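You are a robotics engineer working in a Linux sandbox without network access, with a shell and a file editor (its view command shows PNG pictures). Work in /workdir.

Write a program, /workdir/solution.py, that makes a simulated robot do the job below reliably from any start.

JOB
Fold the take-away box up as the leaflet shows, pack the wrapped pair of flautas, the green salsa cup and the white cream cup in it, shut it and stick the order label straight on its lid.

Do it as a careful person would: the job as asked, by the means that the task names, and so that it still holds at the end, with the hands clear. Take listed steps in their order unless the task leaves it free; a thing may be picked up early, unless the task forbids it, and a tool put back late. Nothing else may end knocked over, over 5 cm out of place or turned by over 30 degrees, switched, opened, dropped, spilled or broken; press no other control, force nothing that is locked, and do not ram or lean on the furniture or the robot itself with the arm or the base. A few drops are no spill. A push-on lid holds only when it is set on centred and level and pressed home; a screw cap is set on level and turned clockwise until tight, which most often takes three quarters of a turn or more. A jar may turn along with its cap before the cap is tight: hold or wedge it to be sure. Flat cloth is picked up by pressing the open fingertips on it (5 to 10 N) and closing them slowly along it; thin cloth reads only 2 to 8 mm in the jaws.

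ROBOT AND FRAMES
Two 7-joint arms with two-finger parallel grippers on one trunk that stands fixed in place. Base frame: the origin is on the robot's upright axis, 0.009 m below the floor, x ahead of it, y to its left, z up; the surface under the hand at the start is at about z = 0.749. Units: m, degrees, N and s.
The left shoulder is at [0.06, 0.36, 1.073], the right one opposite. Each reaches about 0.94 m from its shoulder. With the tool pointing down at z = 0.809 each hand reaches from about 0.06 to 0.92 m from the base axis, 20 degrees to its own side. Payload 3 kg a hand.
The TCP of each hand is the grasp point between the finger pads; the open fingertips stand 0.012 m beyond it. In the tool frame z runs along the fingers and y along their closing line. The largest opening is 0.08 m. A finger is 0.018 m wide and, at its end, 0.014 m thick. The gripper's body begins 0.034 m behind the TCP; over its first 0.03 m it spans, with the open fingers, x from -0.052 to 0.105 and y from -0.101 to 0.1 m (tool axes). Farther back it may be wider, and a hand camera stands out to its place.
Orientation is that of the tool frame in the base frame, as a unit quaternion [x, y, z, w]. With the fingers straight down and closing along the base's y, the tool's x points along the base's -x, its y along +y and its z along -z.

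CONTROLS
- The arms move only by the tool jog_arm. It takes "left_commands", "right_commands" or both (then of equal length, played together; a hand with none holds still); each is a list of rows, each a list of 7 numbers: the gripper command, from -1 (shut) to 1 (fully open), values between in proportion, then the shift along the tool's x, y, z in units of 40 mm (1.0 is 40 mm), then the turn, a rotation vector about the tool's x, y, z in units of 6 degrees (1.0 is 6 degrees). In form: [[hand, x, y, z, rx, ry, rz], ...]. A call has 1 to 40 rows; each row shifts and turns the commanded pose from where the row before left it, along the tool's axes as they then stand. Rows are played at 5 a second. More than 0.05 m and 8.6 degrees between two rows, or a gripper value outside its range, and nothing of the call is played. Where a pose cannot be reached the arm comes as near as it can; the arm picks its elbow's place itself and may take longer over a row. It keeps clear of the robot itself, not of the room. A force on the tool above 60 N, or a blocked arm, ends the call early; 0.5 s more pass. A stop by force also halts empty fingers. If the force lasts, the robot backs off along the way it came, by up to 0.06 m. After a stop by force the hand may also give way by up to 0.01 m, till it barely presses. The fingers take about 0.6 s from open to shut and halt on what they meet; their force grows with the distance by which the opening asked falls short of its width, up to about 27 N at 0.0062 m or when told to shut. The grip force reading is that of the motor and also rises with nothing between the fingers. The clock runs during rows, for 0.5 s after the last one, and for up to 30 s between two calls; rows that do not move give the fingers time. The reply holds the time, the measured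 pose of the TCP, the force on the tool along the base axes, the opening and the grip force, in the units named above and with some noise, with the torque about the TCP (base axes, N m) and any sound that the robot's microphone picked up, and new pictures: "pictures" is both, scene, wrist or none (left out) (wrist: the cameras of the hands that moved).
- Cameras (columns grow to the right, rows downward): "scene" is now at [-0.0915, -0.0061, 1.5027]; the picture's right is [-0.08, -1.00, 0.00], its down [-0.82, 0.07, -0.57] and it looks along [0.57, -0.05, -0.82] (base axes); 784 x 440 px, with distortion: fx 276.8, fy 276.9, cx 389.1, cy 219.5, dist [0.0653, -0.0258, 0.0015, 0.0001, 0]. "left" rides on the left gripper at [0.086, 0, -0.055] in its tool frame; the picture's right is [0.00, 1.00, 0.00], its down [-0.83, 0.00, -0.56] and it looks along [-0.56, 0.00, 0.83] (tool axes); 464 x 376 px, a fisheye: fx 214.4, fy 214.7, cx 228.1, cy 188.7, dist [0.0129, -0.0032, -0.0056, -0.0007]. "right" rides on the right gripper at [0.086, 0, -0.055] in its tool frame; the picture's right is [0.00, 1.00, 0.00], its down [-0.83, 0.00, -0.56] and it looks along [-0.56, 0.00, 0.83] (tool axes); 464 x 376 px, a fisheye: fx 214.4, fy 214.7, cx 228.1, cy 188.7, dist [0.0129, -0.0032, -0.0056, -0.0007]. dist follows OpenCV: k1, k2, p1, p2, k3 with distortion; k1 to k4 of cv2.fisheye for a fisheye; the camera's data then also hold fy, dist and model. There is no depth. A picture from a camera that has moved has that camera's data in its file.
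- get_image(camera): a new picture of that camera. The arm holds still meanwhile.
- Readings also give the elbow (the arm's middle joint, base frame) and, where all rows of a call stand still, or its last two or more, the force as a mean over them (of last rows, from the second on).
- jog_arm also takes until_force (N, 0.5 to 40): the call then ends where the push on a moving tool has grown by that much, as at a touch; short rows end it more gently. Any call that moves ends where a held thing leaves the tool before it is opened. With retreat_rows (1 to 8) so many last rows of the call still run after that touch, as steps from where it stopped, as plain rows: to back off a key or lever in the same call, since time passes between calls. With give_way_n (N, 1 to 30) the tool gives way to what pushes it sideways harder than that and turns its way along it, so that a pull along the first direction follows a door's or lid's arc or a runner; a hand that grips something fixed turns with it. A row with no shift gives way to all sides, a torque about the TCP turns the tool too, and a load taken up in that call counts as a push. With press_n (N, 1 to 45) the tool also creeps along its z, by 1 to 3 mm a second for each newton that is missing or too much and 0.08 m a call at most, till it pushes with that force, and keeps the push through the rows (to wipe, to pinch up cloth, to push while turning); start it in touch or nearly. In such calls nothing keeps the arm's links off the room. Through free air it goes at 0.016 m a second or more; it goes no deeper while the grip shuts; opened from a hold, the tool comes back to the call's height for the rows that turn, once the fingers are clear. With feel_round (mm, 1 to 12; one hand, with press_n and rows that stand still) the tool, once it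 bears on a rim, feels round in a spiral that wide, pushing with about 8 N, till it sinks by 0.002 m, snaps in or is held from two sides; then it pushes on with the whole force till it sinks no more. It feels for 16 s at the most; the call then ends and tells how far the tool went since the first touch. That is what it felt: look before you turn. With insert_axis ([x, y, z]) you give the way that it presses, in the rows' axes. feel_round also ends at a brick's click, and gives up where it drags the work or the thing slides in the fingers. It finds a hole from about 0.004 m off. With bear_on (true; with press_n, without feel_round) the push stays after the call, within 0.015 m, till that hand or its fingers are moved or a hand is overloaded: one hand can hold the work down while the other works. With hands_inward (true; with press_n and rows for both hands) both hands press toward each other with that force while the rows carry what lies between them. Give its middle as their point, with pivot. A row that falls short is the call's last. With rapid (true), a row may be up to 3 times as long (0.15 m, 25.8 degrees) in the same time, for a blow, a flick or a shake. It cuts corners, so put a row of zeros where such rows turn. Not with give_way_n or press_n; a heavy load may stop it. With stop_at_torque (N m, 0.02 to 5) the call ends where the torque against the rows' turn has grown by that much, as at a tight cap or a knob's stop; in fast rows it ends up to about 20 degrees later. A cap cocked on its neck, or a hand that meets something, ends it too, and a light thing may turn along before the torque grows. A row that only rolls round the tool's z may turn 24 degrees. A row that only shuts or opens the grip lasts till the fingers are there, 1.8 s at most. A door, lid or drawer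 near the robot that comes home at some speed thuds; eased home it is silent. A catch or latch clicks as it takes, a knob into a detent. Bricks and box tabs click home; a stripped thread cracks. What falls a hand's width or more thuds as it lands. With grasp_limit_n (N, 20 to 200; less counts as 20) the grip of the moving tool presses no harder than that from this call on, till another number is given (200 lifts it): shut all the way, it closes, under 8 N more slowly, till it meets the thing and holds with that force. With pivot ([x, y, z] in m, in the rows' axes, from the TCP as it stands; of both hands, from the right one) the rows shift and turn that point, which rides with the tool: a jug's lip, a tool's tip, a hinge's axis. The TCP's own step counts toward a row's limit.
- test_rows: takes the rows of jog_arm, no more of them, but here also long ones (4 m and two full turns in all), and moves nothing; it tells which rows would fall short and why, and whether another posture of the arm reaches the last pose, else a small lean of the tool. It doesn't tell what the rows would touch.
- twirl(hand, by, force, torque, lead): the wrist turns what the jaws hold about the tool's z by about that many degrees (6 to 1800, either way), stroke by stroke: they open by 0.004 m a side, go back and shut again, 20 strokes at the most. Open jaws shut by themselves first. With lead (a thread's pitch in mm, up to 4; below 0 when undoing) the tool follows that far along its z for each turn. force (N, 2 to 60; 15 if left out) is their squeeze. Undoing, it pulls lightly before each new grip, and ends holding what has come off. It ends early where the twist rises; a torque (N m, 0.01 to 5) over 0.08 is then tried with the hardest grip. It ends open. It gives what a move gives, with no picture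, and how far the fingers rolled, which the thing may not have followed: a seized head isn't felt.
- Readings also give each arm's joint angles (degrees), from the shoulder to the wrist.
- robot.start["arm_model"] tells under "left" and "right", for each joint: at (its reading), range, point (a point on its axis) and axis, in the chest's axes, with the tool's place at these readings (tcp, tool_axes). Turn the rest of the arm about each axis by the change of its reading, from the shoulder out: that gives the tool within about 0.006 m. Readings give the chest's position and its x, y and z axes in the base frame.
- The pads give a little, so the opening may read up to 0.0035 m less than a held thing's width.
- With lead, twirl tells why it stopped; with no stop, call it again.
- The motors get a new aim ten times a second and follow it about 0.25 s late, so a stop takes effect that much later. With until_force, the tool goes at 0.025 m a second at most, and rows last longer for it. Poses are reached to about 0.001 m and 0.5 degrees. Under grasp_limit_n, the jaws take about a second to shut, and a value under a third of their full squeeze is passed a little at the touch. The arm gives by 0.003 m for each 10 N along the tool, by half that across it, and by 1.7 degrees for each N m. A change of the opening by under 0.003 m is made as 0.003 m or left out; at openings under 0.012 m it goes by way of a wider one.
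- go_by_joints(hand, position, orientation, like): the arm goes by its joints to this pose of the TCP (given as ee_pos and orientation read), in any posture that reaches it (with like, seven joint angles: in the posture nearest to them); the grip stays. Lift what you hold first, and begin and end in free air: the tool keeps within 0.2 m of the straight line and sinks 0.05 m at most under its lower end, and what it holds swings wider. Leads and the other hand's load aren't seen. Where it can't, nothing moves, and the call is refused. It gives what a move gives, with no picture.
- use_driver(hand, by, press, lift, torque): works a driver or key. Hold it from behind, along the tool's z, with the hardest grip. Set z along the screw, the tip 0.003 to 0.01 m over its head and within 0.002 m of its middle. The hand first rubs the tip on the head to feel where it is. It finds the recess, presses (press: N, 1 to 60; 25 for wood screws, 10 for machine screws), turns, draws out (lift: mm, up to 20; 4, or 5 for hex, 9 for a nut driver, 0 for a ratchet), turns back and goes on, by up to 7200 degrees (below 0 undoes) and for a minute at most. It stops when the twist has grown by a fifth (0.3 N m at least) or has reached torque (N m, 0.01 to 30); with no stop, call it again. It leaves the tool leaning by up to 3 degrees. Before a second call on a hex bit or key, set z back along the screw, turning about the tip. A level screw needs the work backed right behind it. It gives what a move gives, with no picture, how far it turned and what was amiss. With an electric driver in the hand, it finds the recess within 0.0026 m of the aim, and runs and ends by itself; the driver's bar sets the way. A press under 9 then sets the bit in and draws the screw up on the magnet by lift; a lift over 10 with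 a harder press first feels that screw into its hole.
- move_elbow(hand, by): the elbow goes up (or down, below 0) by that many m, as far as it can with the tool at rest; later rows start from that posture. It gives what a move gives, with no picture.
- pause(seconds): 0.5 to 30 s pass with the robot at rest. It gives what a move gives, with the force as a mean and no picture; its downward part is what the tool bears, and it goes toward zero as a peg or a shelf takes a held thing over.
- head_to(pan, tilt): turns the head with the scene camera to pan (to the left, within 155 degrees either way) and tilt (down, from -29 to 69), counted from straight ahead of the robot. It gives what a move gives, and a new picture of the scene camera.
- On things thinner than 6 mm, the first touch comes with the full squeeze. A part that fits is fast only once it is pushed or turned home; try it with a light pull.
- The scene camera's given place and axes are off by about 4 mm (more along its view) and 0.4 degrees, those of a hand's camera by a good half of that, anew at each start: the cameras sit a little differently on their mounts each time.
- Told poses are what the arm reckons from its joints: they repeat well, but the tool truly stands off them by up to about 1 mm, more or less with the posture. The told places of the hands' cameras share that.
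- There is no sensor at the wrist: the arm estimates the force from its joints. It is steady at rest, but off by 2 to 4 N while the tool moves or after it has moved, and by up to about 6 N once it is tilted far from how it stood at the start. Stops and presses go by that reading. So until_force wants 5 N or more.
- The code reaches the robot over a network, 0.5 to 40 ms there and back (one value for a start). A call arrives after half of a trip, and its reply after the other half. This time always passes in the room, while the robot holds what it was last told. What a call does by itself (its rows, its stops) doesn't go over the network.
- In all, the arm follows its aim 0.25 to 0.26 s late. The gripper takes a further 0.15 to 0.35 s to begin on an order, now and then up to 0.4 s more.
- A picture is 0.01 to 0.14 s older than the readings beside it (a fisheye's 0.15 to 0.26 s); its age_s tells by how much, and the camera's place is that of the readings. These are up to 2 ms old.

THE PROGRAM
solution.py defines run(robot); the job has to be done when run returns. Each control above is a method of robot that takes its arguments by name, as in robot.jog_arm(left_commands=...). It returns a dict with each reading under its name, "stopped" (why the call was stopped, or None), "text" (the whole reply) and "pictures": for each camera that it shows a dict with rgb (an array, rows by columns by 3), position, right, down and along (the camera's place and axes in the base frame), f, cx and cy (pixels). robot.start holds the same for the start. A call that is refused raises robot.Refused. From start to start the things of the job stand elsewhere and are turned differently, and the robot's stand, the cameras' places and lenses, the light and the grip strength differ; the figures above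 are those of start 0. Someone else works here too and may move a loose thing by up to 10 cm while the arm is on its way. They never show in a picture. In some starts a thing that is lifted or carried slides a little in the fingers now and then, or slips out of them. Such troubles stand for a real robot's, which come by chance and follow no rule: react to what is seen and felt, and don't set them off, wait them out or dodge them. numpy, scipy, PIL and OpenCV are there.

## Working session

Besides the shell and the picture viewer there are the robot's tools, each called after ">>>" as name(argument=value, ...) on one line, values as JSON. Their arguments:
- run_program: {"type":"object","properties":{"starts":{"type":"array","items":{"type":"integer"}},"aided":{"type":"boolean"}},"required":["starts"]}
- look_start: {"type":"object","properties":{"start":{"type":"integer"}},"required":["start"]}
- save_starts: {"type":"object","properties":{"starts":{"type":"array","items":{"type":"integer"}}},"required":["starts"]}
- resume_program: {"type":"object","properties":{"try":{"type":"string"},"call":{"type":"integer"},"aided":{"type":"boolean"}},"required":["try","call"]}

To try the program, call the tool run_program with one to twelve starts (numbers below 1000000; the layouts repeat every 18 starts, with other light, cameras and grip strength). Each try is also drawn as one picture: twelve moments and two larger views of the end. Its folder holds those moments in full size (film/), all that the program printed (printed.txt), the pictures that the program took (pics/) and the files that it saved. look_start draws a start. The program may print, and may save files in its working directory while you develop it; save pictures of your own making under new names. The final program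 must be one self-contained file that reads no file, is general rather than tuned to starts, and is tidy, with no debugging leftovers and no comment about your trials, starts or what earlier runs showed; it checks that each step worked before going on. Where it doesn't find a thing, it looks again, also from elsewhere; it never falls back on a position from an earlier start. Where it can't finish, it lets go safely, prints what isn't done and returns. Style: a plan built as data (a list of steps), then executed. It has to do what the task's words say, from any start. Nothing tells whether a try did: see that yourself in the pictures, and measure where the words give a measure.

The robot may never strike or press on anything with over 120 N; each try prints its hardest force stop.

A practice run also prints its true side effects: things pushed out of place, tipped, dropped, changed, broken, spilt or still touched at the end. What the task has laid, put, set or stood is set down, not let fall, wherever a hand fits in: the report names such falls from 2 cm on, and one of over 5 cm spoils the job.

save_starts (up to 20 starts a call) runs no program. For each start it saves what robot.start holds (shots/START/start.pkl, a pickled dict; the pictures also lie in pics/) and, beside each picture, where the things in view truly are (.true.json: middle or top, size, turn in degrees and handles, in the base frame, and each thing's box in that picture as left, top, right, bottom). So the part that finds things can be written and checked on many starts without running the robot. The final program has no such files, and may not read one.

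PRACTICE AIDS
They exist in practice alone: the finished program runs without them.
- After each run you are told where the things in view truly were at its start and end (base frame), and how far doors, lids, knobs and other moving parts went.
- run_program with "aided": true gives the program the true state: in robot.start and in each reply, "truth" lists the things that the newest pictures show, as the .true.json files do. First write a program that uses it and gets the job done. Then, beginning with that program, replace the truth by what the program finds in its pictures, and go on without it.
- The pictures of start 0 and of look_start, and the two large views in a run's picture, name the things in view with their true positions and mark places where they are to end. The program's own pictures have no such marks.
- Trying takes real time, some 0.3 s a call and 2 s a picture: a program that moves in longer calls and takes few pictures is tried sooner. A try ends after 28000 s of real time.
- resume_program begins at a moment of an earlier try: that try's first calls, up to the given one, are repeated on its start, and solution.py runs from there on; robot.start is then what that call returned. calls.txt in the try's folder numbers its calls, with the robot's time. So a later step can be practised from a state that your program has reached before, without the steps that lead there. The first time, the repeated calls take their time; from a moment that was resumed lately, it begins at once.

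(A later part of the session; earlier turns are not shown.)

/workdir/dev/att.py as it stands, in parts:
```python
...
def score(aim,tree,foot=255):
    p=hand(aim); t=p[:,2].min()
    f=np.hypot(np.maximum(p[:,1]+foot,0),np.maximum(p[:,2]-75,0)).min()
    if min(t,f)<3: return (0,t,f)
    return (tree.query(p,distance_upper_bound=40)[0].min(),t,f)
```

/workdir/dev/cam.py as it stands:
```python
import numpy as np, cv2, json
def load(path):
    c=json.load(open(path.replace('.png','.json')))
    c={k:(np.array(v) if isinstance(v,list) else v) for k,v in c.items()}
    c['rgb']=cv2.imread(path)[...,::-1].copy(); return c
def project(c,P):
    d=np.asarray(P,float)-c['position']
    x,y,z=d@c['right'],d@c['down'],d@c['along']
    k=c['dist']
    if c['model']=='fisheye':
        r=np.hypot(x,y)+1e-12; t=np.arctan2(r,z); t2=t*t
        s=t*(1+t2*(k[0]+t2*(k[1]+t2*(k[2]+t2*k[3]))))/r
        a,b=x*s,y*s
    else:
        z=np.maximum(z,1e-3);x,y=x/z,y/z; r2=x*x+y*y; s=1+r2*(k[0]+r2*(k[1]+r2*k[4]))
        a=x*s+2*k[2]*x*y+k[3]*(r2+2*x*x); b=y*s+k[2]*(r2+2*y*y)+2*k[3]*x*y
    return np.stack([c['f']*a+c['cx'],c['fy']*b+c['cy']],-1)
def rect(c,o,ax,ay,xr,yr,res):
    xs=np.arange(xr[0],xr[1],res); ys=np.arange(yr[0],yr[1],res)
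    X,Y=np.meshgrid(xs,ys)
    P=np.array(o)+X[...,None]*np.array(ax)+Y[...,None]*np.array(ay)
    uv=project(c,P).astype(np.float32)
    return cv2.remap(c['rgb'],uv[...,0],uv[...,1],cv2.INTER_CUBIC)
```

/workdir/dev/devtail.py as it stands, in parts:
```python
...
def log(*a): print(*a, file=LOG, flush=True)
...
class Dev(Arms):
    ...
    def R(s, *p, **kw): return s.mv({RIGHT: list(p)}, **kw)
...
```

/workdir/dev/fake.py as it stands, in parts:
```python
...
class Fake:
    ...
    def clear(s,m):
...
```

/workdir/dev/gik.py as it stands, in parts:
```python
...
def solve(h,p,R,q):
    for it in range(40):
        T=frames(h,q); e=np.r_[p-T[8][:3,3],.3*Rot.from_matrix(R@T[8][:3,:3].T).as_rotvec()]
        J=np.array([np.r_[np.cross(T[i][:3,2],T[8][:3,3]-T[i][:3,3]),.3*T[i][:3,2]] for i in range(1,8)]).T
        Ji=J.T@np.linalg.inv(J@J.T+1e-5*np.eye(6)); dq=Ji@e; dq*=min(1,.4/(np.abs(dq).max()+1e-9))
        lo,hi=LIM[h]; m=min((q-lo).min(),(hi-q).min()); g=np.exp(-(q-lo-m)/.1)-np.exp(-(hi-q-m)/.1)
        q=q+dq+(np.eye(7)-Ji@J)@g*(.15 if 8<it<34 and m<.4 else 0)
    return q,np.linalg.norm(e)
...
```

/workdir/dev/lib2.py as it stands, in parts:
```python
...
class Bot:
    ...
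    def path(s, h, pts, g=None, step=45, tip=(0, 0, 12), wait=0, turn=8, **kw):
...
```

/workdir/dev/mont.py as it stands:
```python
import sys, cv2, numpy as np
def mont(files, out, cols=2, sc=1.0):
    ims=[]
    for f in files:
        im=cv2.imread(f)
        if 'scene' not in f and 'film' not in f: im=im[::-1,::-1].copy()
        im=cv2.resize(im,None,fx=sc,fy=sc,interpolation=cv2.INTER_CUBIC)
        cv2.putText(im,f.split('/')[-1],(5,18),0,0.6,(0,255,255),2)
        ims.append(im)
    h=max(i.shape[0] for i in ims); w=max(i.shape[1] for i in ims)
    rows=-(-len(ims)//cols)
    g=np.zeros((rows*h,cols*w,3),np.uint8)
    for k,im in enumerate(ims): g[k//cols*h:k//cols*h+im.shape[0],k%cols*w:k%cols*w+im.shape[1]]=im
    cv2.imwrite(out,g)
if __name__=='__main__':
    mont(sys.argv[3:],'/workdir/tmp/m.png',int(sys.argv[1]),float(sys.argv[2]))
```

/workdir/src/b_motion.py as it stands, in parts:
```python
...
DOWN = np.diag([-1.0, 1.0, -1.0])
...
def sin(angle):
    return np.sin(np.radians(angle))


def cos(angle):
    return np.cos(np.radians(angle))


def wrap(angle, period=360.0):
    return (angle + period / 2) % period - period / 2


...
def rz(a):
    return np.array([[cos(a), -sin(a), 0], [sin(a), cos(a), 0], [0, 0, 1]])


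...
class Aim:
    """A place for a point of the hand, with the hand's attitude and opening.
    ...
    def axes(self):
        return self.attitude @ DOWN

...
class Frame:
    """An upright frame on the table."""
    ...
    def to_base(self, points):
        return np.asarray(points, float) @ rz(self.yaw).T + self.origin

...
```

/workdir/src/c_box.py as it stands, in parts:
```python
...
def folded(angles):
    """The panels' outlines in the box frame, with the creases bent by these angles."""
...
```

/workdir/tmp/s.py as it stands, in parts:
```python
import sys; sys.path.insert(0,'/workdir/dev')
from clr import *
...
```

```bash
cd /workdir && python - <<'E'
import pickle
s=pickle.load(open('shots/20/start.pkl','rb'))
print(s.keys())
for c,p in s['pictures'].items(): print(c,{k:(v if k!='rgb' else v.shape) for k,v in p.items()})
E
cat dev/r4.py; python dev/mont.py 4 0.9 $(for i in 20 25 31 38 44 49; do echo shots/$i/pics/000_left.png shots/$i/pics/000_right.png; done)
```

```text
dict_keys(['stopped', 'text', 't', 'left_ee_pos', 'left_orientation', 'left_force', 'left_moment', 'left_gripper_width', 'left_grasp_force', 'left_joint angles', 'left_elbow', 'right_ee_pos', 'right_orientation', 'right_force', 'right_moment', 'right_gripper_width', 'right_grasp_force', 'right_joint angles', 'right_elbow', 'chest position', 'chest axes', 'head pan, tilt', 'pictures', 'arm_model'])
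scene {'position': array([-0.0925, -0.025 ,  1.5064]), 'right': array([-0.3305, -0.9438,  0.    ]), 'down': array([-0.7448,  0.2608, -0.6142]), 'along': array([ 0.5797, -0.203 , -0.7892]), 'f': 312.2, 'cx': 389.1, 'cy': 219.5, 'fy': 312.3, 'dist': array([ 0.0653, -0.0258,  0.0015,  0.0001,  0.    ]), 'model': 'radial', 'age_s': 0.03, 'rgb': (440, 784, 3)}
right {'position': array([ 0.3994, -0.3144,  1.1469]), 'right': array([-0.001 ,  1.    , -0.0013]), 'down': array([0.8273, 0.0016, 0.5618]), 'along': array([ 5.618e-01, -5.000e-04, -8.273e-01]), 'f': 214.4, 'cx': 228.1, 'cy': 188.7, 'fy': 214.7, 'dist': array([ 0.0129, -0.0032, -0.0056, -0.0007]), 'model': 'fisheye', 'age_s': 0.187, 'rgb': (376, 464, 3)}
left {'position': array([0.4375, 0.0964, 1.0717]), 'right': array([2.e-04, 1.e+00, 4.e-04]), 'down': array([ 8.270e-01, -5.000e-04,  5.621e-01]), 'along': array([ 5.621e-01,  2.000e-04, -8.270e-01]), 'f': 214.4, 'cx': 228.1, 'cy': 188.7, 'fy': 214.7, 'dist': array([ 0.0129, -0.0032, -0.0056, -0.0007]), 'model': 'fisheye', 'age_s': 0.173, 'rgb': (376, 464, 3)}
import sys; sys.path.insert(0,'dev')
from cam import *
import pickle
ims=[]
for i in range(18):
    c=pickle.load(open(f'shots/{i}/start.pkl','rb'))['pictures']['scene']
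    z=json.load(open(f'shots/{i}/pics/000_scene.true.json'))['things'][0]['foot_top_z'][0]
    im=rect(c,[0,0,z],[0,-1,0],[-1,0,0],(-0.5,0.6),(-0.46,-0.08),0.002)
    f=im.astype(float); w=(f[...,0]-f[...,2]>25)&(f[...,0]>110)
    P=[]
    for col in range(60,490,4):
        r=np.where(w[:135,col])[0]
        if len(r): P.append((0.5-col*.002,0.46-r.max()*.002))
    P=np.array(P); from scipy.stats import theilslopes
    k,b,*_=theilslopes(P[:,1],P[:,0]); print(i,'edge x at y=-0.1: %.3f yaw %.1f z %.3f'%(b-.1*k,-np.degrees(np.arctan(k)),z))
    cv2.putText(im,str(i),(5,20),0,0.7,(255,255,0),2); im[int((0.46-.17)/.002),::4]=255
    ims.append(im)
cv2.imwrite('tmp/m.png',np.vstack([np.hstack(ims[k:k+3]) for k in range(0,18,3)])[...,::-1])
```

View /workdir/tmp/m.png

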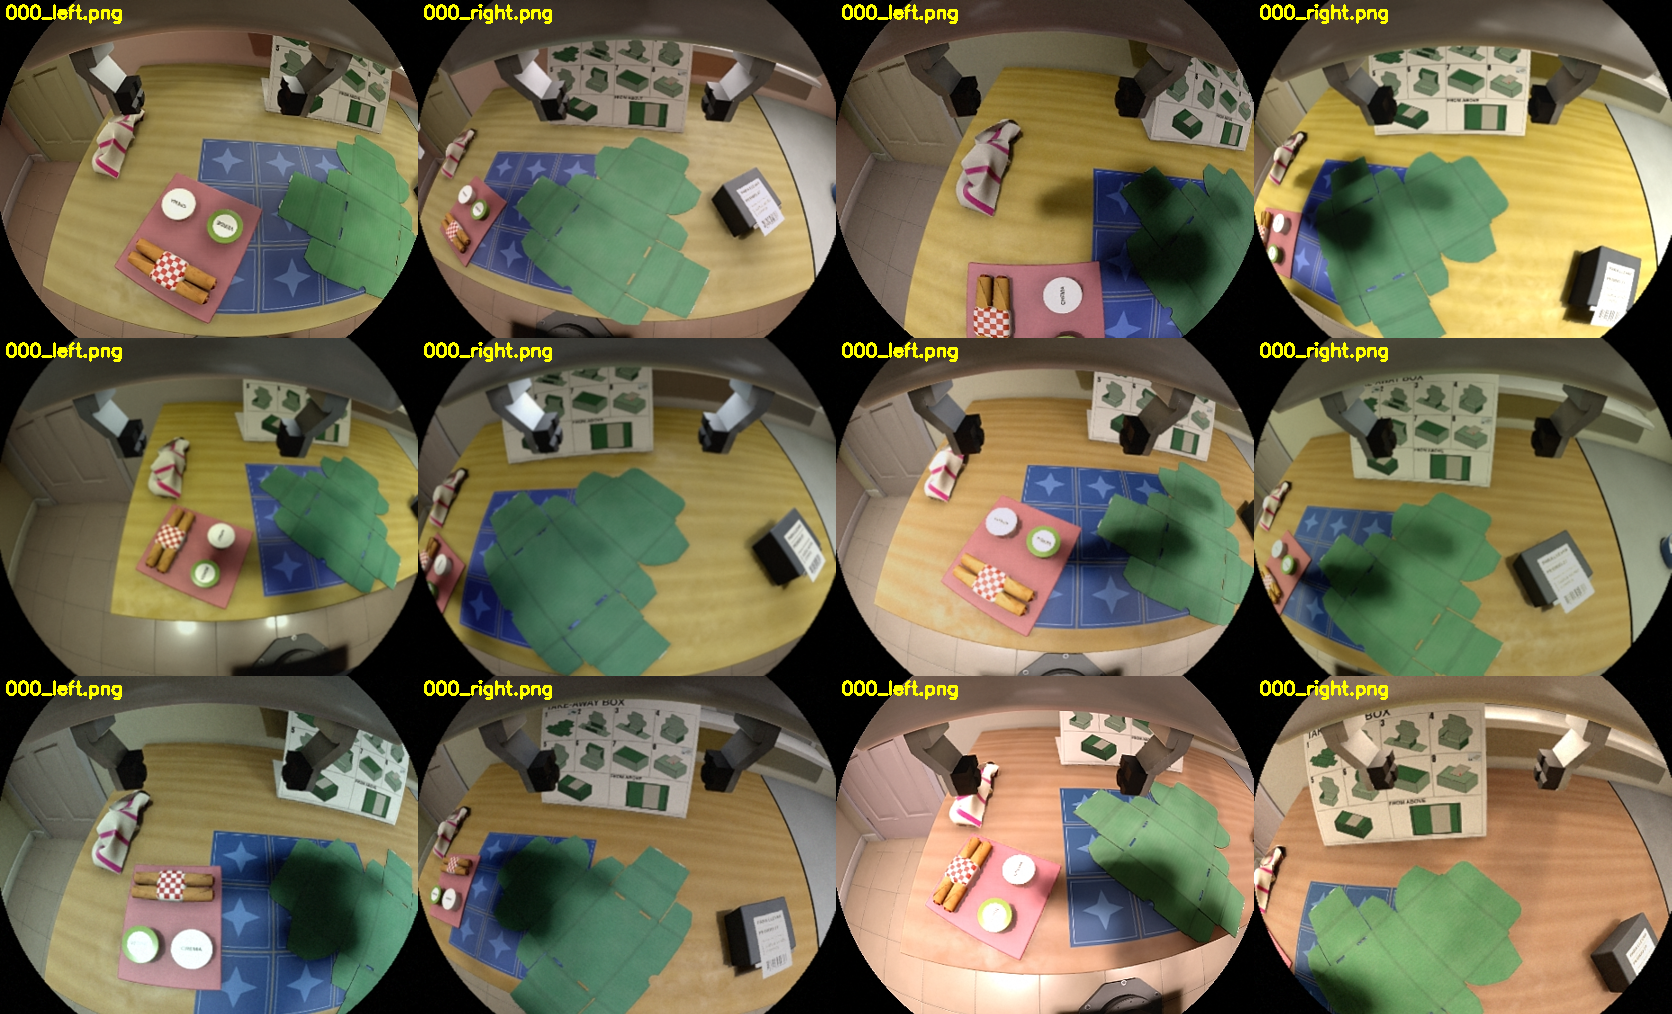

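```bash
cd /workdir && cat > dev/cols.py <<'E'
import sys; sys.path.insert(0,'dev')
from cam import *
import pickle,glob,collections
def truth(s):
    th={}
    for k in (s%18,s%18+18,s%18+36,s):
        for f in sorted(glob.glob(f'/workdir/shots/{k}/pics/*.true.json')):
            for t in json.load(open(f))['things']: th[t['name']]=t
    return th
if __name__=='__main__':
  D=collections.defaultdict(list)
  for s in range(54):
    P=pickle.load(open(f'shots/{s}/start.pkl','rb'))['pictures']; th=truth(s)
    if s%18 in (0,5): print(s,[ (th[k]['centre'],th[k]['size']) for k in ('take-away box','green salsa cup')])
    z0=th['take-away box']['foot_top_z'][0]
    def pts(n,loc,dz=None):
        t=th[n]; a=np.radians(t['yaw']); R=np.array([[np.cos(a),-np.sin(a)],[np.sin(a),np.cos(a)]])
        xy=np.array(loc)/1000@R.T+t['centre'][:2]; return np.c_[xy,np.full(len(xy),t['foot_top_z'][1] if dz is None else z0+dz)]
    ring=lambda r:[(r*np.cos(a),r*np.sin(a)) for a in np.arange(12)*np.pi/6]
    rg=500*th['green salsa cup']['size'][0]
    S={'box':pts('take-away box',ring(45)),'white':pts('white cream cup',ring(19)),'lime':pts('green salsa cup',ring(rg-4.5)),
       'flauta':pts('wrapped pair of flautas',[(a,b) for a in(-52,-42,42,52) for b in(-12,12)],.031),'label':pts('order label',[(a,b) for a in(-32,32) for b in(-20,0,20)]),
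       'feeder':pts('order label',[(a,b) for a in(-50,50) for b in(-20,0,20)]),'table':pts('order label',ring(150),0)}
    if 'pink prep board' in th: S['board']=pts('pink prep board',ring(10))
    for c,p in P.items():
        for k,q in S.items():
            if c=='right' and k in('white','lime','flauta','board') or c=='left' and k in('label','feeder','table') or c=='scene' and k in ('lime','flauta'): continue
            uv=project(p,q).round().astype(int); h,w=p['rgb'].shape[:2]
            if (uv<3).any() or (uv>[w-3,h-3]).any() or (c!='scene' and (np.hypot(*(uv-[228,188]).T).max()>215)): continue
            col=np.median(p['rgb'][uv[:,1],uv[:,0]],0); hsv=cv2.cvtColor(np.float32([[col]]),cv2.COLOR_RGB2HSV)[0,0]
            D[k].append([(hsv[0]+60)%360-60,hsv[1],hsv[2],(col[1]-max(col[0],col[2]))/(col[1]+8),np.log(col[0]/col[1]),np.log(col[2]/col[1])])
  np.set_printoptions(precision=2,suppress=True,linewidth=200)
  for k,v in D.items():
    print(k,len(v)); print(np.percentile(v,[0,5,50,95,100],0).T)
E
python dev/cols.py
```

```text
0 [([0.387, -0.082, 0.75], [0.196, 0.123, 0.003]), ([0.379, 0.308, 0.769], [0.058, 0.058, 0.025])]
5 [([0.393, -0.104, 0.746], [0.196, 0.123, 0.003]), ([0.389, 0.175, 0.766], [0.053, 0.053, 0.026])]
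18 [([0.387, -0.082, 0.75], [0.196, 0.123, 0.003]), ([0.379, 0.308, 0.769], [0.058, 0.058, 0.025])]
23 [([0.393, -0.104, 0.746], [0.196, 0.123, 0.003]), ([0.389, 0.175, 0.766], [0.053, 0.053, 0.026])]
36 [([0.387, -0.082, 0.75], [0.196, 0.123, 0.003]), ([0.379, 0.308, 0.769], [0.058, 0.058, 0.025])]
41 [([0.393, -0.104, 0.746], [0.196, 0.123, 0.003]), ([0.389, 0.175, 0.766], [0.053, 0.053, 0.026])]
box 123
[[104.38 112.28 128.78 147.49 155.37]
 [  0.23   0.28   0.35   0.47   0.56]
 [ 44.5   71.8  128.   173.25 197.5 ]
 [  0.12   0.19   0.26   0.37   0.43]
 [ -0.83  -0.61  -0.43  -0.32  -0.26]
 [ -0.71  -0.54  -0.33  -0.23  -0.13]]
white 103
[[-60.    -9.92  60.   227.02 296.36]
 [  0.     0.     0.04   0.12   0.17]
 [154.5  196.7  251.   255.   255.  ]
 [ -0.12  -0.08  -0.     0.01   0.06]
 [ -0.06  -0.04   0.     0.08   0.12]
 [ -0.15  -0.09  -0.01   0.05   0.07]]
label 83
[[-60.   -22.24  60.   261.5  297.14]
 [  0.     0.     0.03   0.1    0.2 ]
 [149.5  184.65 243.   255.   255.  ]
 [ -0.1   -0.07  -0.     0.02   0.05]
 [ -0.07  -0.04   0.     0.07   0.1 ]
 [ -0.15  -0.07  -0.     0.04   0.06]]
feeder 82
[[-60.   -20.    43.1  232.76 274.84]
 [  0.     0.01   0.07   0.26   0.31]
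 [ 91.   104.1  133.5  189.15 250.5 ]
 [ -0.2   -0.15  -0.03   0.03   0.05]
 [ -0.09  -0.06   0.01   0.15   0.19]
 [ -0.25  -0.16  -0.01   0.07   0.12]]
table 71
[[ 16.03  20.28  36.67  52.22  57.7 ]
 [  0.12   0.23   0.36   0.46   0.55]
 [141.   163.25 215.   254.   255.  ]
 [ -0.35  -0.31  -0.16  -0.03  -0.01]
 [  0.01   0.03   0.16   0.28   0.31]
 [ -0.56  -0.49  -0.28  -0.15  -0.08]]
board 104
[[-28.67 -15.91  -3.04  10.    57.06]
 [  0.13   0.29   0.37   0.45   0.49]
 [102.5  151.22 194.   243.77 255.  ]
 [ -0.79  -0.72  -0.52  -0.3   -0.02]
 [  0.02   0.27   0.44   0.57   0.62]
 [ -0.48  -0.12   0.03   0.13   0.18]]
lime 44
[[ 54.59  58.83  71.18  86.79  98.1 ]
 [  0.14   0.24   0.4    0.53   0.55]
 [128.5  141.8  177.25 239.05 254.  ]
 [ -0.03  -0.01   0.06   0.19   0.23]
 [ -0.28  -0.22  -0.06   0.01   0.03]
 [ -0.8   -0.76  -0.51  -0.27  -0.15]]
flauta 45
[[ 21.04  26.84  32.61  38.05  38.82]
 [  0.49   0.52   0.62   0.73   0.74]
 [109.   143.9  196.   253.4  255.  ]
 [ -0.54  -0.47  -0.37  -0.27  -0.21]
 [  0.2    0.25   0.34   0.41   0.46]
 [ -0.98  -0.9   -0.62  -0.44  -0.32]]
```

```bash
cd /workdir && cat > src/d_sight.py <<'E'


# ---------------------------------------------------------------- pictures

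def ramp(value, low, high):
    return np.clip((value - low) / (high - low), 0, 1)


def rectangle(x0, x1, y0, y1, z=0.0):
    return np.array([(x0, y0, z), (x1, y0, z), (x1, y1, z), (x0, y1, z)], float)


def disc(radius, z=0.0):
    angles = np.arange(0, 360, 10)
    return np.stack([radius * cos(angles), radius * sin(angles), np.full(len(angles), z)], 1)


def hand_blocks(opening):
    """Point clouds, in tool axes from the fingertips, whose hulls enclose a hand."""
    def block(xs, ys, ups):
        return np.array([(x, y, -up) for x in xs for y in ys for up in ups], float)

    half = opening / 2
    parts = [block((-20, 19), (y, y + 26), (47, 110)) for y in range(-104, 104, 26)]
    for s in (-1, 1):
        parts.append(np.vstack([block((-11, 11), (s * (half - 2), s * (half + 15)), (-2,)),
                                block((-12, 12), (s * (half - 2), s * (half + 28)), (35, 50))]))
    return parts, [block((-55, 45), (-45, 45), (50, 280)), block((30, 112), (-18, 18), (55, 110))]


class View:
    """A picture with its camera. The mount holds the camera's shift and turn from its told place."""

    def __init__(self, camera, picture, mount, hands):
        self.camera, self.lens, self.mount = camera, picture, mount
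        self.rgb = cv2.GaussianBlur(np.asarray(picture['rgb'], np.float32), (0, 0), 0.7)
        self.position = 1000 * np.asarray(picture['position'], float)
        self.axes = np.array([picture['right'], picture['down'], picture['along']], float)
        self.paints = {}
        rows, columns = np.indices(self.rgb.shape[:2])
        inside = np.hypot(columns - picture['cx'], rows - picture['cy']) < picture['f'] * 1.06
        self.clear = np.float32(inside | (picture['model'] != 'fisheye'))
        for name, hand in hands.items():
            near, far = hand_blocks(hand.opening)
            for part in near if name == camera else near + far:
                points = hand.place + part @ hand.axes.T
                if np.all((points - self.position) @ self.axes[2] > -20):
                    cv2.fillConvexPoly(self.clear, cv2.convexHull(np.int32(self.project(points))), 0.0)

    def project(self, points, mount=None):
        mount = self.mount if mount is None else mount
        ray = (np.asarray(points, float) - self.position) @ self.axes.T - mount[:3]
        x, y, z = np.moveaxis(ray - np.cross(np.radians(mount[3:]), ray), -1, 0)
        k = self.lens['dist']
        if self.lens['model'] == 'fisheye':
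            r = np.hypot(x, y) + 1e-9
            angle = np.arctan2(r, z)
            scale = angle * np.polyval([*k[::-1], 1], np.minimum(angle, 1.3) ** 2) / r
            x, y = x * scale, y * scale
        else:
            z = np.maximum(z, np.hypot(x, y) / 20 + 1e-6)
            x, y = x / z, y / z
            r2 = np.minimum(x * x + y * y, 3.0)
            scale = np.polyval([k[4], k[1], k[0], 1], r2) + 2 * k[2] * y + 2 * k[3] * x
            x, y = x * scale + k[3] * r2, y * scale + k[2] * r2
        return np.stack([self.lens['f'] * x + self.lens['cx'], self.lens['fy'] * y + self.lens['cy']], -1)

    def paint(self, name):
        """How much each pixel is of the named colour, from 0 to 1."""
        if name not in self.paints:
            self.paints[name] = np.float32(PAINTS[name](*np.moveaxis(self.rgb + 4, -1, 0)))
        return self.paints[name]

    def plan(self, image, grid):
        """The image as seen at a grid of points, and where it is known."""
        pixels = self.project(grid)
        return sample(image, pixels), sample(self.clear, pixels)


def sample(image, pixels):
    return cv2.remap(image, np.float32(pixels[..., 0]), np.float32(pixels[..., 1]), cv2.INTER_LINEAR)


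def greyness(r, g, b):
    return np.minimum(np.minimum(r, g), b) / np.maximum(np.maximum(r, g), b)


PAINTS = {
    'green': lambda r, g, b: ramp(1 - np.maximum(r, b) / g, 0.05, 0.15),
    'lime': lambda r, g, b: ramp(g / r, 0.9, 1.0) * ramp(1 - b / g, 0.12, 0.28) * ramp(r / b, 1.0, 1.15),
    'pink': lambda r, g, b: ramp(r / g, 1.2, 1.35) * ramp((r - g) / np.maximum(r - b, 1), 0.68, 0.8),
    'orange': lambda r, g, b: ramp(1 - b / r, 0.38, 0.6) * ramp(g / b, 1.15, 1.35) * ramp(r / g, 1.1, 1.25),
    'white': lambda r, g, b: ramp(greyness(r, g, b), 0.72, 0.86) * ramp(g, 60, 200),
    'grey': lambda r, g, b: ramp(greyness(r + 25, g + 25, b + 25), 0.68, 0.9),
    'light': lambda r, g, b: np.minimum(np.minimum(r, g), b) / 255,
}


def level_grid(middle, reach, cell):
    """Points of a level plane around the middle; rows run along x, columns along y."""
    xs, ys = (cell * np.arange(-(n // cell), n // cell + 1) for n in np.broadcast_to(reach, 2))
    return np.stack([*np.meshgrid(xs, ys, indexing='ij'), np.zeros((len(xs), len(ys)))], -1) + middle


def scan(views, pattern, middle, reach, yaws=(0,), cell=2.0):
    """Slides and turns a pattern over a level plane. Gives the best frame and its score.

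    The pattern lists (paint, polygons, margin, weight): the polygons are to show the paint,
    and a margin around them is not.
    """
    size = cell * np.ceil(max(np.linalg.norm(np.vstack(polygons), axis=1).max() + margin
                              for _, polygons, margin, _ in pattern) / cell)
    places, grid = level_grid(middle, reach, cell), level_grid(middle, np.add(reach, size), cell)
    eye = np.mean([view.position for view in views], 0) - middle
    maps = {}
    for paint in {part[0] for part in pattern}:
        seen, known = np.swapaxes([view.plan(view.paint(paint), grid) for view in views], 0, 1)
        maps[paint] = ((seen * known).sum(0) + 0.003) / (known.sum(0) + 0.01)
    best = (None, -np.inf)
    for yaw in yaws:
        scores = 0
        for paint, polygons, margin, weight in pattern:
            outside = np.ones((2 * round(size / cell) + 1,) * 2, np.uint8)
            for polygon in polygons:
                rays = polygon @ rz(yaw).T - eye
                flat = eye - rays * eye[2] / np.minimum(rays[:, 2:], -eye[2] / 4)
                cv2.fillPoly(outside, [np.int32(np.round((flat[:, 1::-1] + size) / cell * 16))], 0, shift=4)
            distance = cell * cv2.distanceTransform(outside, cv2.DIST_L2, 5)
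            inner, ring = distance == 0, (distance > 0) & (distance <= margin)
            template = np.float32(inner / inner.sum() - ring / max(ring.sum(), 1))
            scores = scores + weight * cv2.matchTemplate(maps[paint], template, cv2.TM_CCORR)
        if scores.max() > best[1]:
            best = Frame(*places[np.unravel_index(scores.argmax(), scores.shape)], yaw), float(scores.max())
    return best


def trace(view, polygons, paint, reach):
    """Follows the outline of some polygons in a picture and finds the edge that is near it.

    Gives for each find its blend of the polygons' corners, the edge's pixel and the normal,
    and how many places were tried.
    """
    corners = np.vstack(polygons)
    ends = np.cumsum([len(polygon) for polygon in polygons])
    following = np.concatenate([np.roll(ring, -1) for ring in np.split(np.arange(len(corners)), ends[:-1])])
    counts = np.ceil(np.linalg.norm(corners[following] - corners, axis=1) / 7 + 1e-6).astype(int)
    first = np.repeat(np.arange(len(corners)), counts)
    starts = np.concatenate([np.arange(n) / n for n in counts])[:, None]
    own, rise = np.eye(len(corners))[first], np.eye(len(corners))[following[first]] - np.eye(len(corners))[first]
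    blend = own + (starts + 0.5 / counts[first, None]) * rise
    begins, pixels = view.project((own + starts * rise) @ corners), view.project(blend @ corners)
    normals = (pixels - begins)[:, ::-1] * (1, -1)
    normals /= np.linalg.norm(normals, axis=1, keepdims=True) + 1e-9

    cover = np.zeros([3 * n for n in view.clear.shape], np.uint8)
    for ring in np.split(begins, np.cumsum(counts)[ends[:-1] - 1]):
        cv2.fillPoly(cover, [np.int32(np.round(ring * 24))], 255, shift=3)
    near = sample(cover, 3 * (pixels[:, None] + np.array([-5, -3, -0.7, 0.7, 3, 5])[:, None] * normals[:, None])) > 127
    outward, inward = near[:, :2].all(1) & ~near[:, 3:].any(1), near[:, 4:].all(1) & ~near[:, :3].any(1)
    normals[inward] *= -1
    offsets = np.arange(-reach - 3, reach + 3.1, 0.5)
    lines = pixels[:, None] + offsets[:, None] * normals[:, None]
    known = ndimage.minimum_filter1d(sample(view.clear, lines), 13) > 0.99
    tried = (outward | inward) & known[:, len(offsets) // 2]

    colours = sample(view.rgb, lines)
    if paint:
        shares = sample(view.paint(paint), lines)
        steps = (shares[:, :-12] + shares[:, 4:-8] - shares[:, 8:-4] - shares[:, 12:]) / 2
    else:
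        steps = np.sqrt(np.linalg.norm(np.log((colours[:, 3:-9] + 20) / (colours[:, 9:-3] + 20)), axis=2)) * 1.5
    steps = steps * known[:, 6:-6]
    pick = np.argmax(steps * (1 - 0.3 * np.abs(offsets[6:-6]) / reach), 1)
    each = np.arange(len(pick))
    window = colours[each[:, None], pick[:, None] + np.arange(13)]
    contrast = window[:, 0] - window[:, -1]
    mix = np.einsum('ijk,ik->ij', window - window[:, -1:], contrast) / (np.sum(contrast ** 2, 1, keepdims=True) + 1e-6)
    edges = pixels + (offsets[pick] + 0.5 * (np.clip(mix, 0, 1).sum(1) - 0.5))[:, None] * normals
    found = tried & (steps[each, pick] > 0.4)
    return blend[found], edges[found], normals[found], int(tried.sum())


class Fit:
    """Fits a shape's outline to the edges in some pictures.

    The shape makes polygons from the values; the slack tells how far each value may be off.
    It finds the values, their spread and the share of the outline that lies on an edge.
    The mounts of the cameras named in adjust are fitted too.
    """

    def __init__(self, views, shape, guess, slack, paint=None, reaches=(14, 8, 4, 3), adjust=()):
        count = len(guess)
        prior = np.concatenate([guess, np.zeros(6 * len(adjust))])
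        slack = np.concatenate([slack, np.tile([2, 2, 3, 0.2, 0.2, 0.2], len(adjust))])
        change = np.zeros(len(prior))

        def misses(change):
            values = prior + slack * change
            corners = np.vstack(shape(values[:count]))
            mounts = dict(zip(adjust, values[count:].reshape(-1, 6)))
            return np.concatenate([np.sum((view.project(blend @ corners, mounts.get(view.camera)) - edges) * normals, 1)
                                   for view, (blend, edges, normals, _) in zip(views, finds)])

        for reach in reaches:
            finds = [trace(view, shape((prior + slack * change)[:count]), paint, reach) for view in views]
            for _ in range(4):
                miss = misses(change)
                slopes = np.stack([(misses(change + 1e-3 * unit) - miss) / 1e-3 for unit in np.eye(len(change))], 1)
                weighted = slopes.T / (1 + (miss / (0.3 * reach)) ** 2) / max(4, reach)
                firmness = weighted @ slopes + np.eye(len(change))
                change = change - np.linalg.solve(firmness, weighted @ miss + change)
        values = prior + slack * change
        self.values, self.mounts = values[:count], dict(zip(adjust, values[count:].reshape(-1, 6)))
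        self.spread = (slack * np.sqrt(np.diag(np.linalg.inv(firmness))))[:count]
        self.share = np.sum(np.abs(misses(change)) < 2) / max(sum(find[3] for find in finds), 20)
E
cat > dev/vt.py <<'E'
"""helpers for offline vision tests"""
import sys, pickle, glob, json, time, numpy as np, cv2
sys.path.insert(0,'/workdir/dev')
from cols import truth
for f in sorted(glob.glob('/workdir/src/*.py')): exec(compile(open(f).read(),f,'exec'))
np.set_printoptions(precision=1,suppress=True,linewidth=200)
def hands_of(r):
    out={}
    for n in ('left','right'):
        ax=Rotation.from_quat(r[n+'_orientation']).as_matrix()
        out[n]=Aim(1000*np.array(r[n+'_ee_pos'])+12*ax[:,2],ax@DOWN,1000*r[n+'_gripper_width'])
    return out
def start_views(s):
    r=pickle.load(open(f'/workdir/shots/{s}/start.pkl','rb'))
    return {c:View(c,p,np.zeros(6),hands_of(r)) for c,p in r['pictures'].items()}
def draw(v,polys=(),paint=None,sc=1.5,txt='',reach=3,fill=None):
    im=cv2.resize(np.uint8((v.rgb/255)**.8*255*(.5+.5*v.clear[...,None]))[...,::-1],None,fx=sc,fy=sc,interpolation=cv2.INTER_CUBIC)
    if fill: im[...,2]=np.maximum(im[...,2],cv2.resize(np.uint8(255*v.paint(fill)),im.shape[1::-1]))
    px=lambda p:tuple(np.int32(((p+.5)*sc-.5)*8).tolist())
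    for P in polys:
        q=v.project(np.vstack([np.linspace(a,b,8) for a,b in zip(P,np.roll(P,-1,0))]))
        l=im.copy(); cv2.polylines(l,[np.int32(((q+.5)*sc-.5)*8)],True,(255,0,255),1,cv2.LINE_AA,3); im=cv2.addWeighted(l,.5,im,.5,0)
    if len(polys) and paint!='no':
        b,e,n,_=trace(v,polys,paint,reach)
        for p in e: cv2.circle(im,px(p),10,(0,0,255),-1,cv2.LINE_AA,3)
    if v.camera!='scene': im=im[::-1,::-1].copy()
    cv2.putText(im,txt,(4,16),0,.5,(0,255,255),1); return im
def sheet(ims,cols=3,out='/workdir/tmp/m.png'):
    h=max(i.shape[0] for i in ims); w=max(i.shape[1] for i in ims); g=np.zeros((-(-len(ims)//cols)*h,cols*w,3),np.uint8)
    for k,im in enumerate(ims): g[k//cols*h:k//cols*h+im.shape[0],k%cols*w:k%cols*w+im.shape[1]]=im
    cv2.imwrite(out,g)
E
cat > tmp/v1.py <<'E'
exec(open('/workdir/dev/vt.py').read())
flat=[p+(0,0,1.3) for p in folded({}).values()]
ims=[];E=[]
for s in range(0,54,2):
    V=start_views(s); b=truth(s)['take-away box']; T=np.array([*1000*np.array(b['centre'][:2]),1000*b['foot_top_z'][0],wrap(b['yaw']+90,180)])
    t=time.time(); F,sc=scan(list(V.values()),[('green',flat,25,1)],(500,0,740),(300,450),range(-180,180,5),5.0); t1=time.time()-t
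    shape=lambda q:[Frame(*q).to_base(p) for p in flat]
    f=Fit([V['left'],V['right']],shape,[*F.origin,F.yaw],[20,20,15,6],'green')
    print(s,np.r_[F.origin,F.yaw]-T,'%.2f'%sc,f.values-T,'%.2f'%f.share,f.spread*10,'%.1f %.1f'%(t1,time.time()-t-t1)); E.append(f.values-T)
    if s in(0,38,44): ims+=[draw(V[c],shape(f.values),'green',1.2) for c in('left','right')]
print(np.mean(E,0),np.std(E,0)); sheet(ims)
E
python tmp/v1.py
```

```text
0 [ 3.  2. -9.  0.] 0.88 [ 0.5  3.1  0.1 -0.7] 0.94 [4.2 5.1 6.5 1.2] 0.1 0.1
2 [  1.  -6. -10.   0.] 0.87 [-1.7  0.4 -4.6 -0.4] 0.99 [3.6 3.8 5.  1.1] 0.1 0.1
4 [ 5. -5. -4.  1.] 0.88 [-0.4  0.9  1.  -0.2] 1.00 [4.3 6.  6.6 1.5] 0.1 0.1
6 [-8. -6.  9.  0.] 0.85 [-3.4  3.5 -1.9  0. ] 0.90 [5.3 5.4 6.8 1.5] 0.1 0.1
8 [-3.  1. -9. -1.] 0.86 [-2.8 -1.1  0.1  0.2] 0.95 [5.3 4.6 6.8 1.4] 0.1 0.1
10 [ 2. -5.  1.  1.] 0.90 [ 0.2 -3.2 -1.9 -0.4] 0.95 [3.7 4.3 5.5 1.1] 0.1 0.1
12 [-2.  0.  7. -1.] 0.89 [ 2.  -5.2 -0.9 -0. ] 0.97 [3.6 3.8 4.7 1.1] 0.1 0.1
14 [-1. -3.  0.  1.] 0.91 [ 0.7 -1.8 -1.1 -0.5] 0.98 [3.  3.7 4.9 1. ] 0.1 0.1
16 [-4. -3.  4.  1.] 0.93 [ 0.6 -1.1  1.4  0. ] 0.97 [4.  6.5 7.3 1.5] 0.1 0.1
18 [ 8. -8. -9.  0.] 0.88 [-3.7 -1.6 -2.6 -0.7] 0.91 [4.  6.5 6.8 1.5] 0.1 0.1
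20 [  6.  -6. -10.   0.] 0.87 [-0.8 -5.7 -4.1 -0.5] 0.87 [4.4 5.2 6.2 1.3] 0.1 0.1
22 [ 5.  0. -4.  1.] 0.89 [ 0.4  1.2  0.8 -0.3] 1.00 [4.  4.9 6.1 1.3] 0.1 0.1
24 [-3. -1.  9.  0.] 0.84 [-0.  -2.4  0.1  0.2] 0.84 [5.1 5.5 7.1 1.6] 0.1 0.1
26 [ 2. -4. -9. -1.] 0.86 [ 3.  -4.3  1.4  0.5] 0.93 [4.4 4.6 5.9 1.4] 0.1 0.1
28 [-3.  0.  1.  1.] 0.91 [-2.3 -1.4 -4.  -0.2] 0.93 [5.1 5.8 5.7 1.4] 0.1 0.1
30 [-7.  0.  7. -1.] 0.89 [-1.6 -1.6  0.4  0.2] 0.99 [3.5 3.7 5.1 1.1] 0.1 0.1
32 [-1. -3.  0.  1.] 0.91 [-0.7  1.5 -0.  -0.4] 0.98 [3.2 4.4 5.  1.1] 0.1 0.1
34 [-4.  2.  4.  1.] 0.92 [-0.5  0.7  0.8 -0.2] 0.97 [3.6 5.4 5.9 1.2] 0.1 0.1
36 [ 8. -3. -9.  0.] 0.85 [ 3.8 -1.3 -2.2 -0.2] 0.98 [4.2 5.9 7.1 1.5] 0.1 0.1
38 [  1.  -1. -10.   0.] 0.85 [-1.6 -0.4  1.8 -0.6] 1.00 [3.9 4.2 5.4 1.2] 0.1 0.1
40 [ 0.  0. -4.  1.] 0.86 [-0.4 -3.6 -0.9 -0.4] 0.97 [4.1 4.7 6.2 1.2] 0.1 0.1
42 [2. 9. 9. 0.] 0.90 [-0.4 -0.1  1.6  0.6] 0.95 [4.8 4.9 5.5 1.3] 0.1 0.1
44 [-3.  1. -9. -1.] 0.83 [-2.2 -2.   3.6  0.4] 0.93 [5.3 4.5 6.6 1.4] 0.2 0.1
46 [-3.  0.  1.  1.] 0.89 [-2.1 -3.4  0.8 -0.1] 0.80 [4.8 6.2 7.3 1.3] 0.1 0.1
48 [-2.  0.  7. -1.] 0.90 [ 2.6 -3.2 -5.1 -0.1] 0.98 [4.4 4.6 5.9 1.3] 0.1 0.1
50 [-6. -3.  0.  1.] 0.91 [-1.9 -2.4 -1.1 -0.6] 0.99 [3.3 4.7 5.5 1.1] 0.1 0.1
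52 [ 1. -3.  4.  1.] 0.91 [ 1.8  0.7  2.3 -0.4] 0.92 [3.8 5.  6.8 1.1] 0.1 0.1
[-0.4 -1.3 -0.5 -0.2] [1.9 2.3 2.2 0.3]
```

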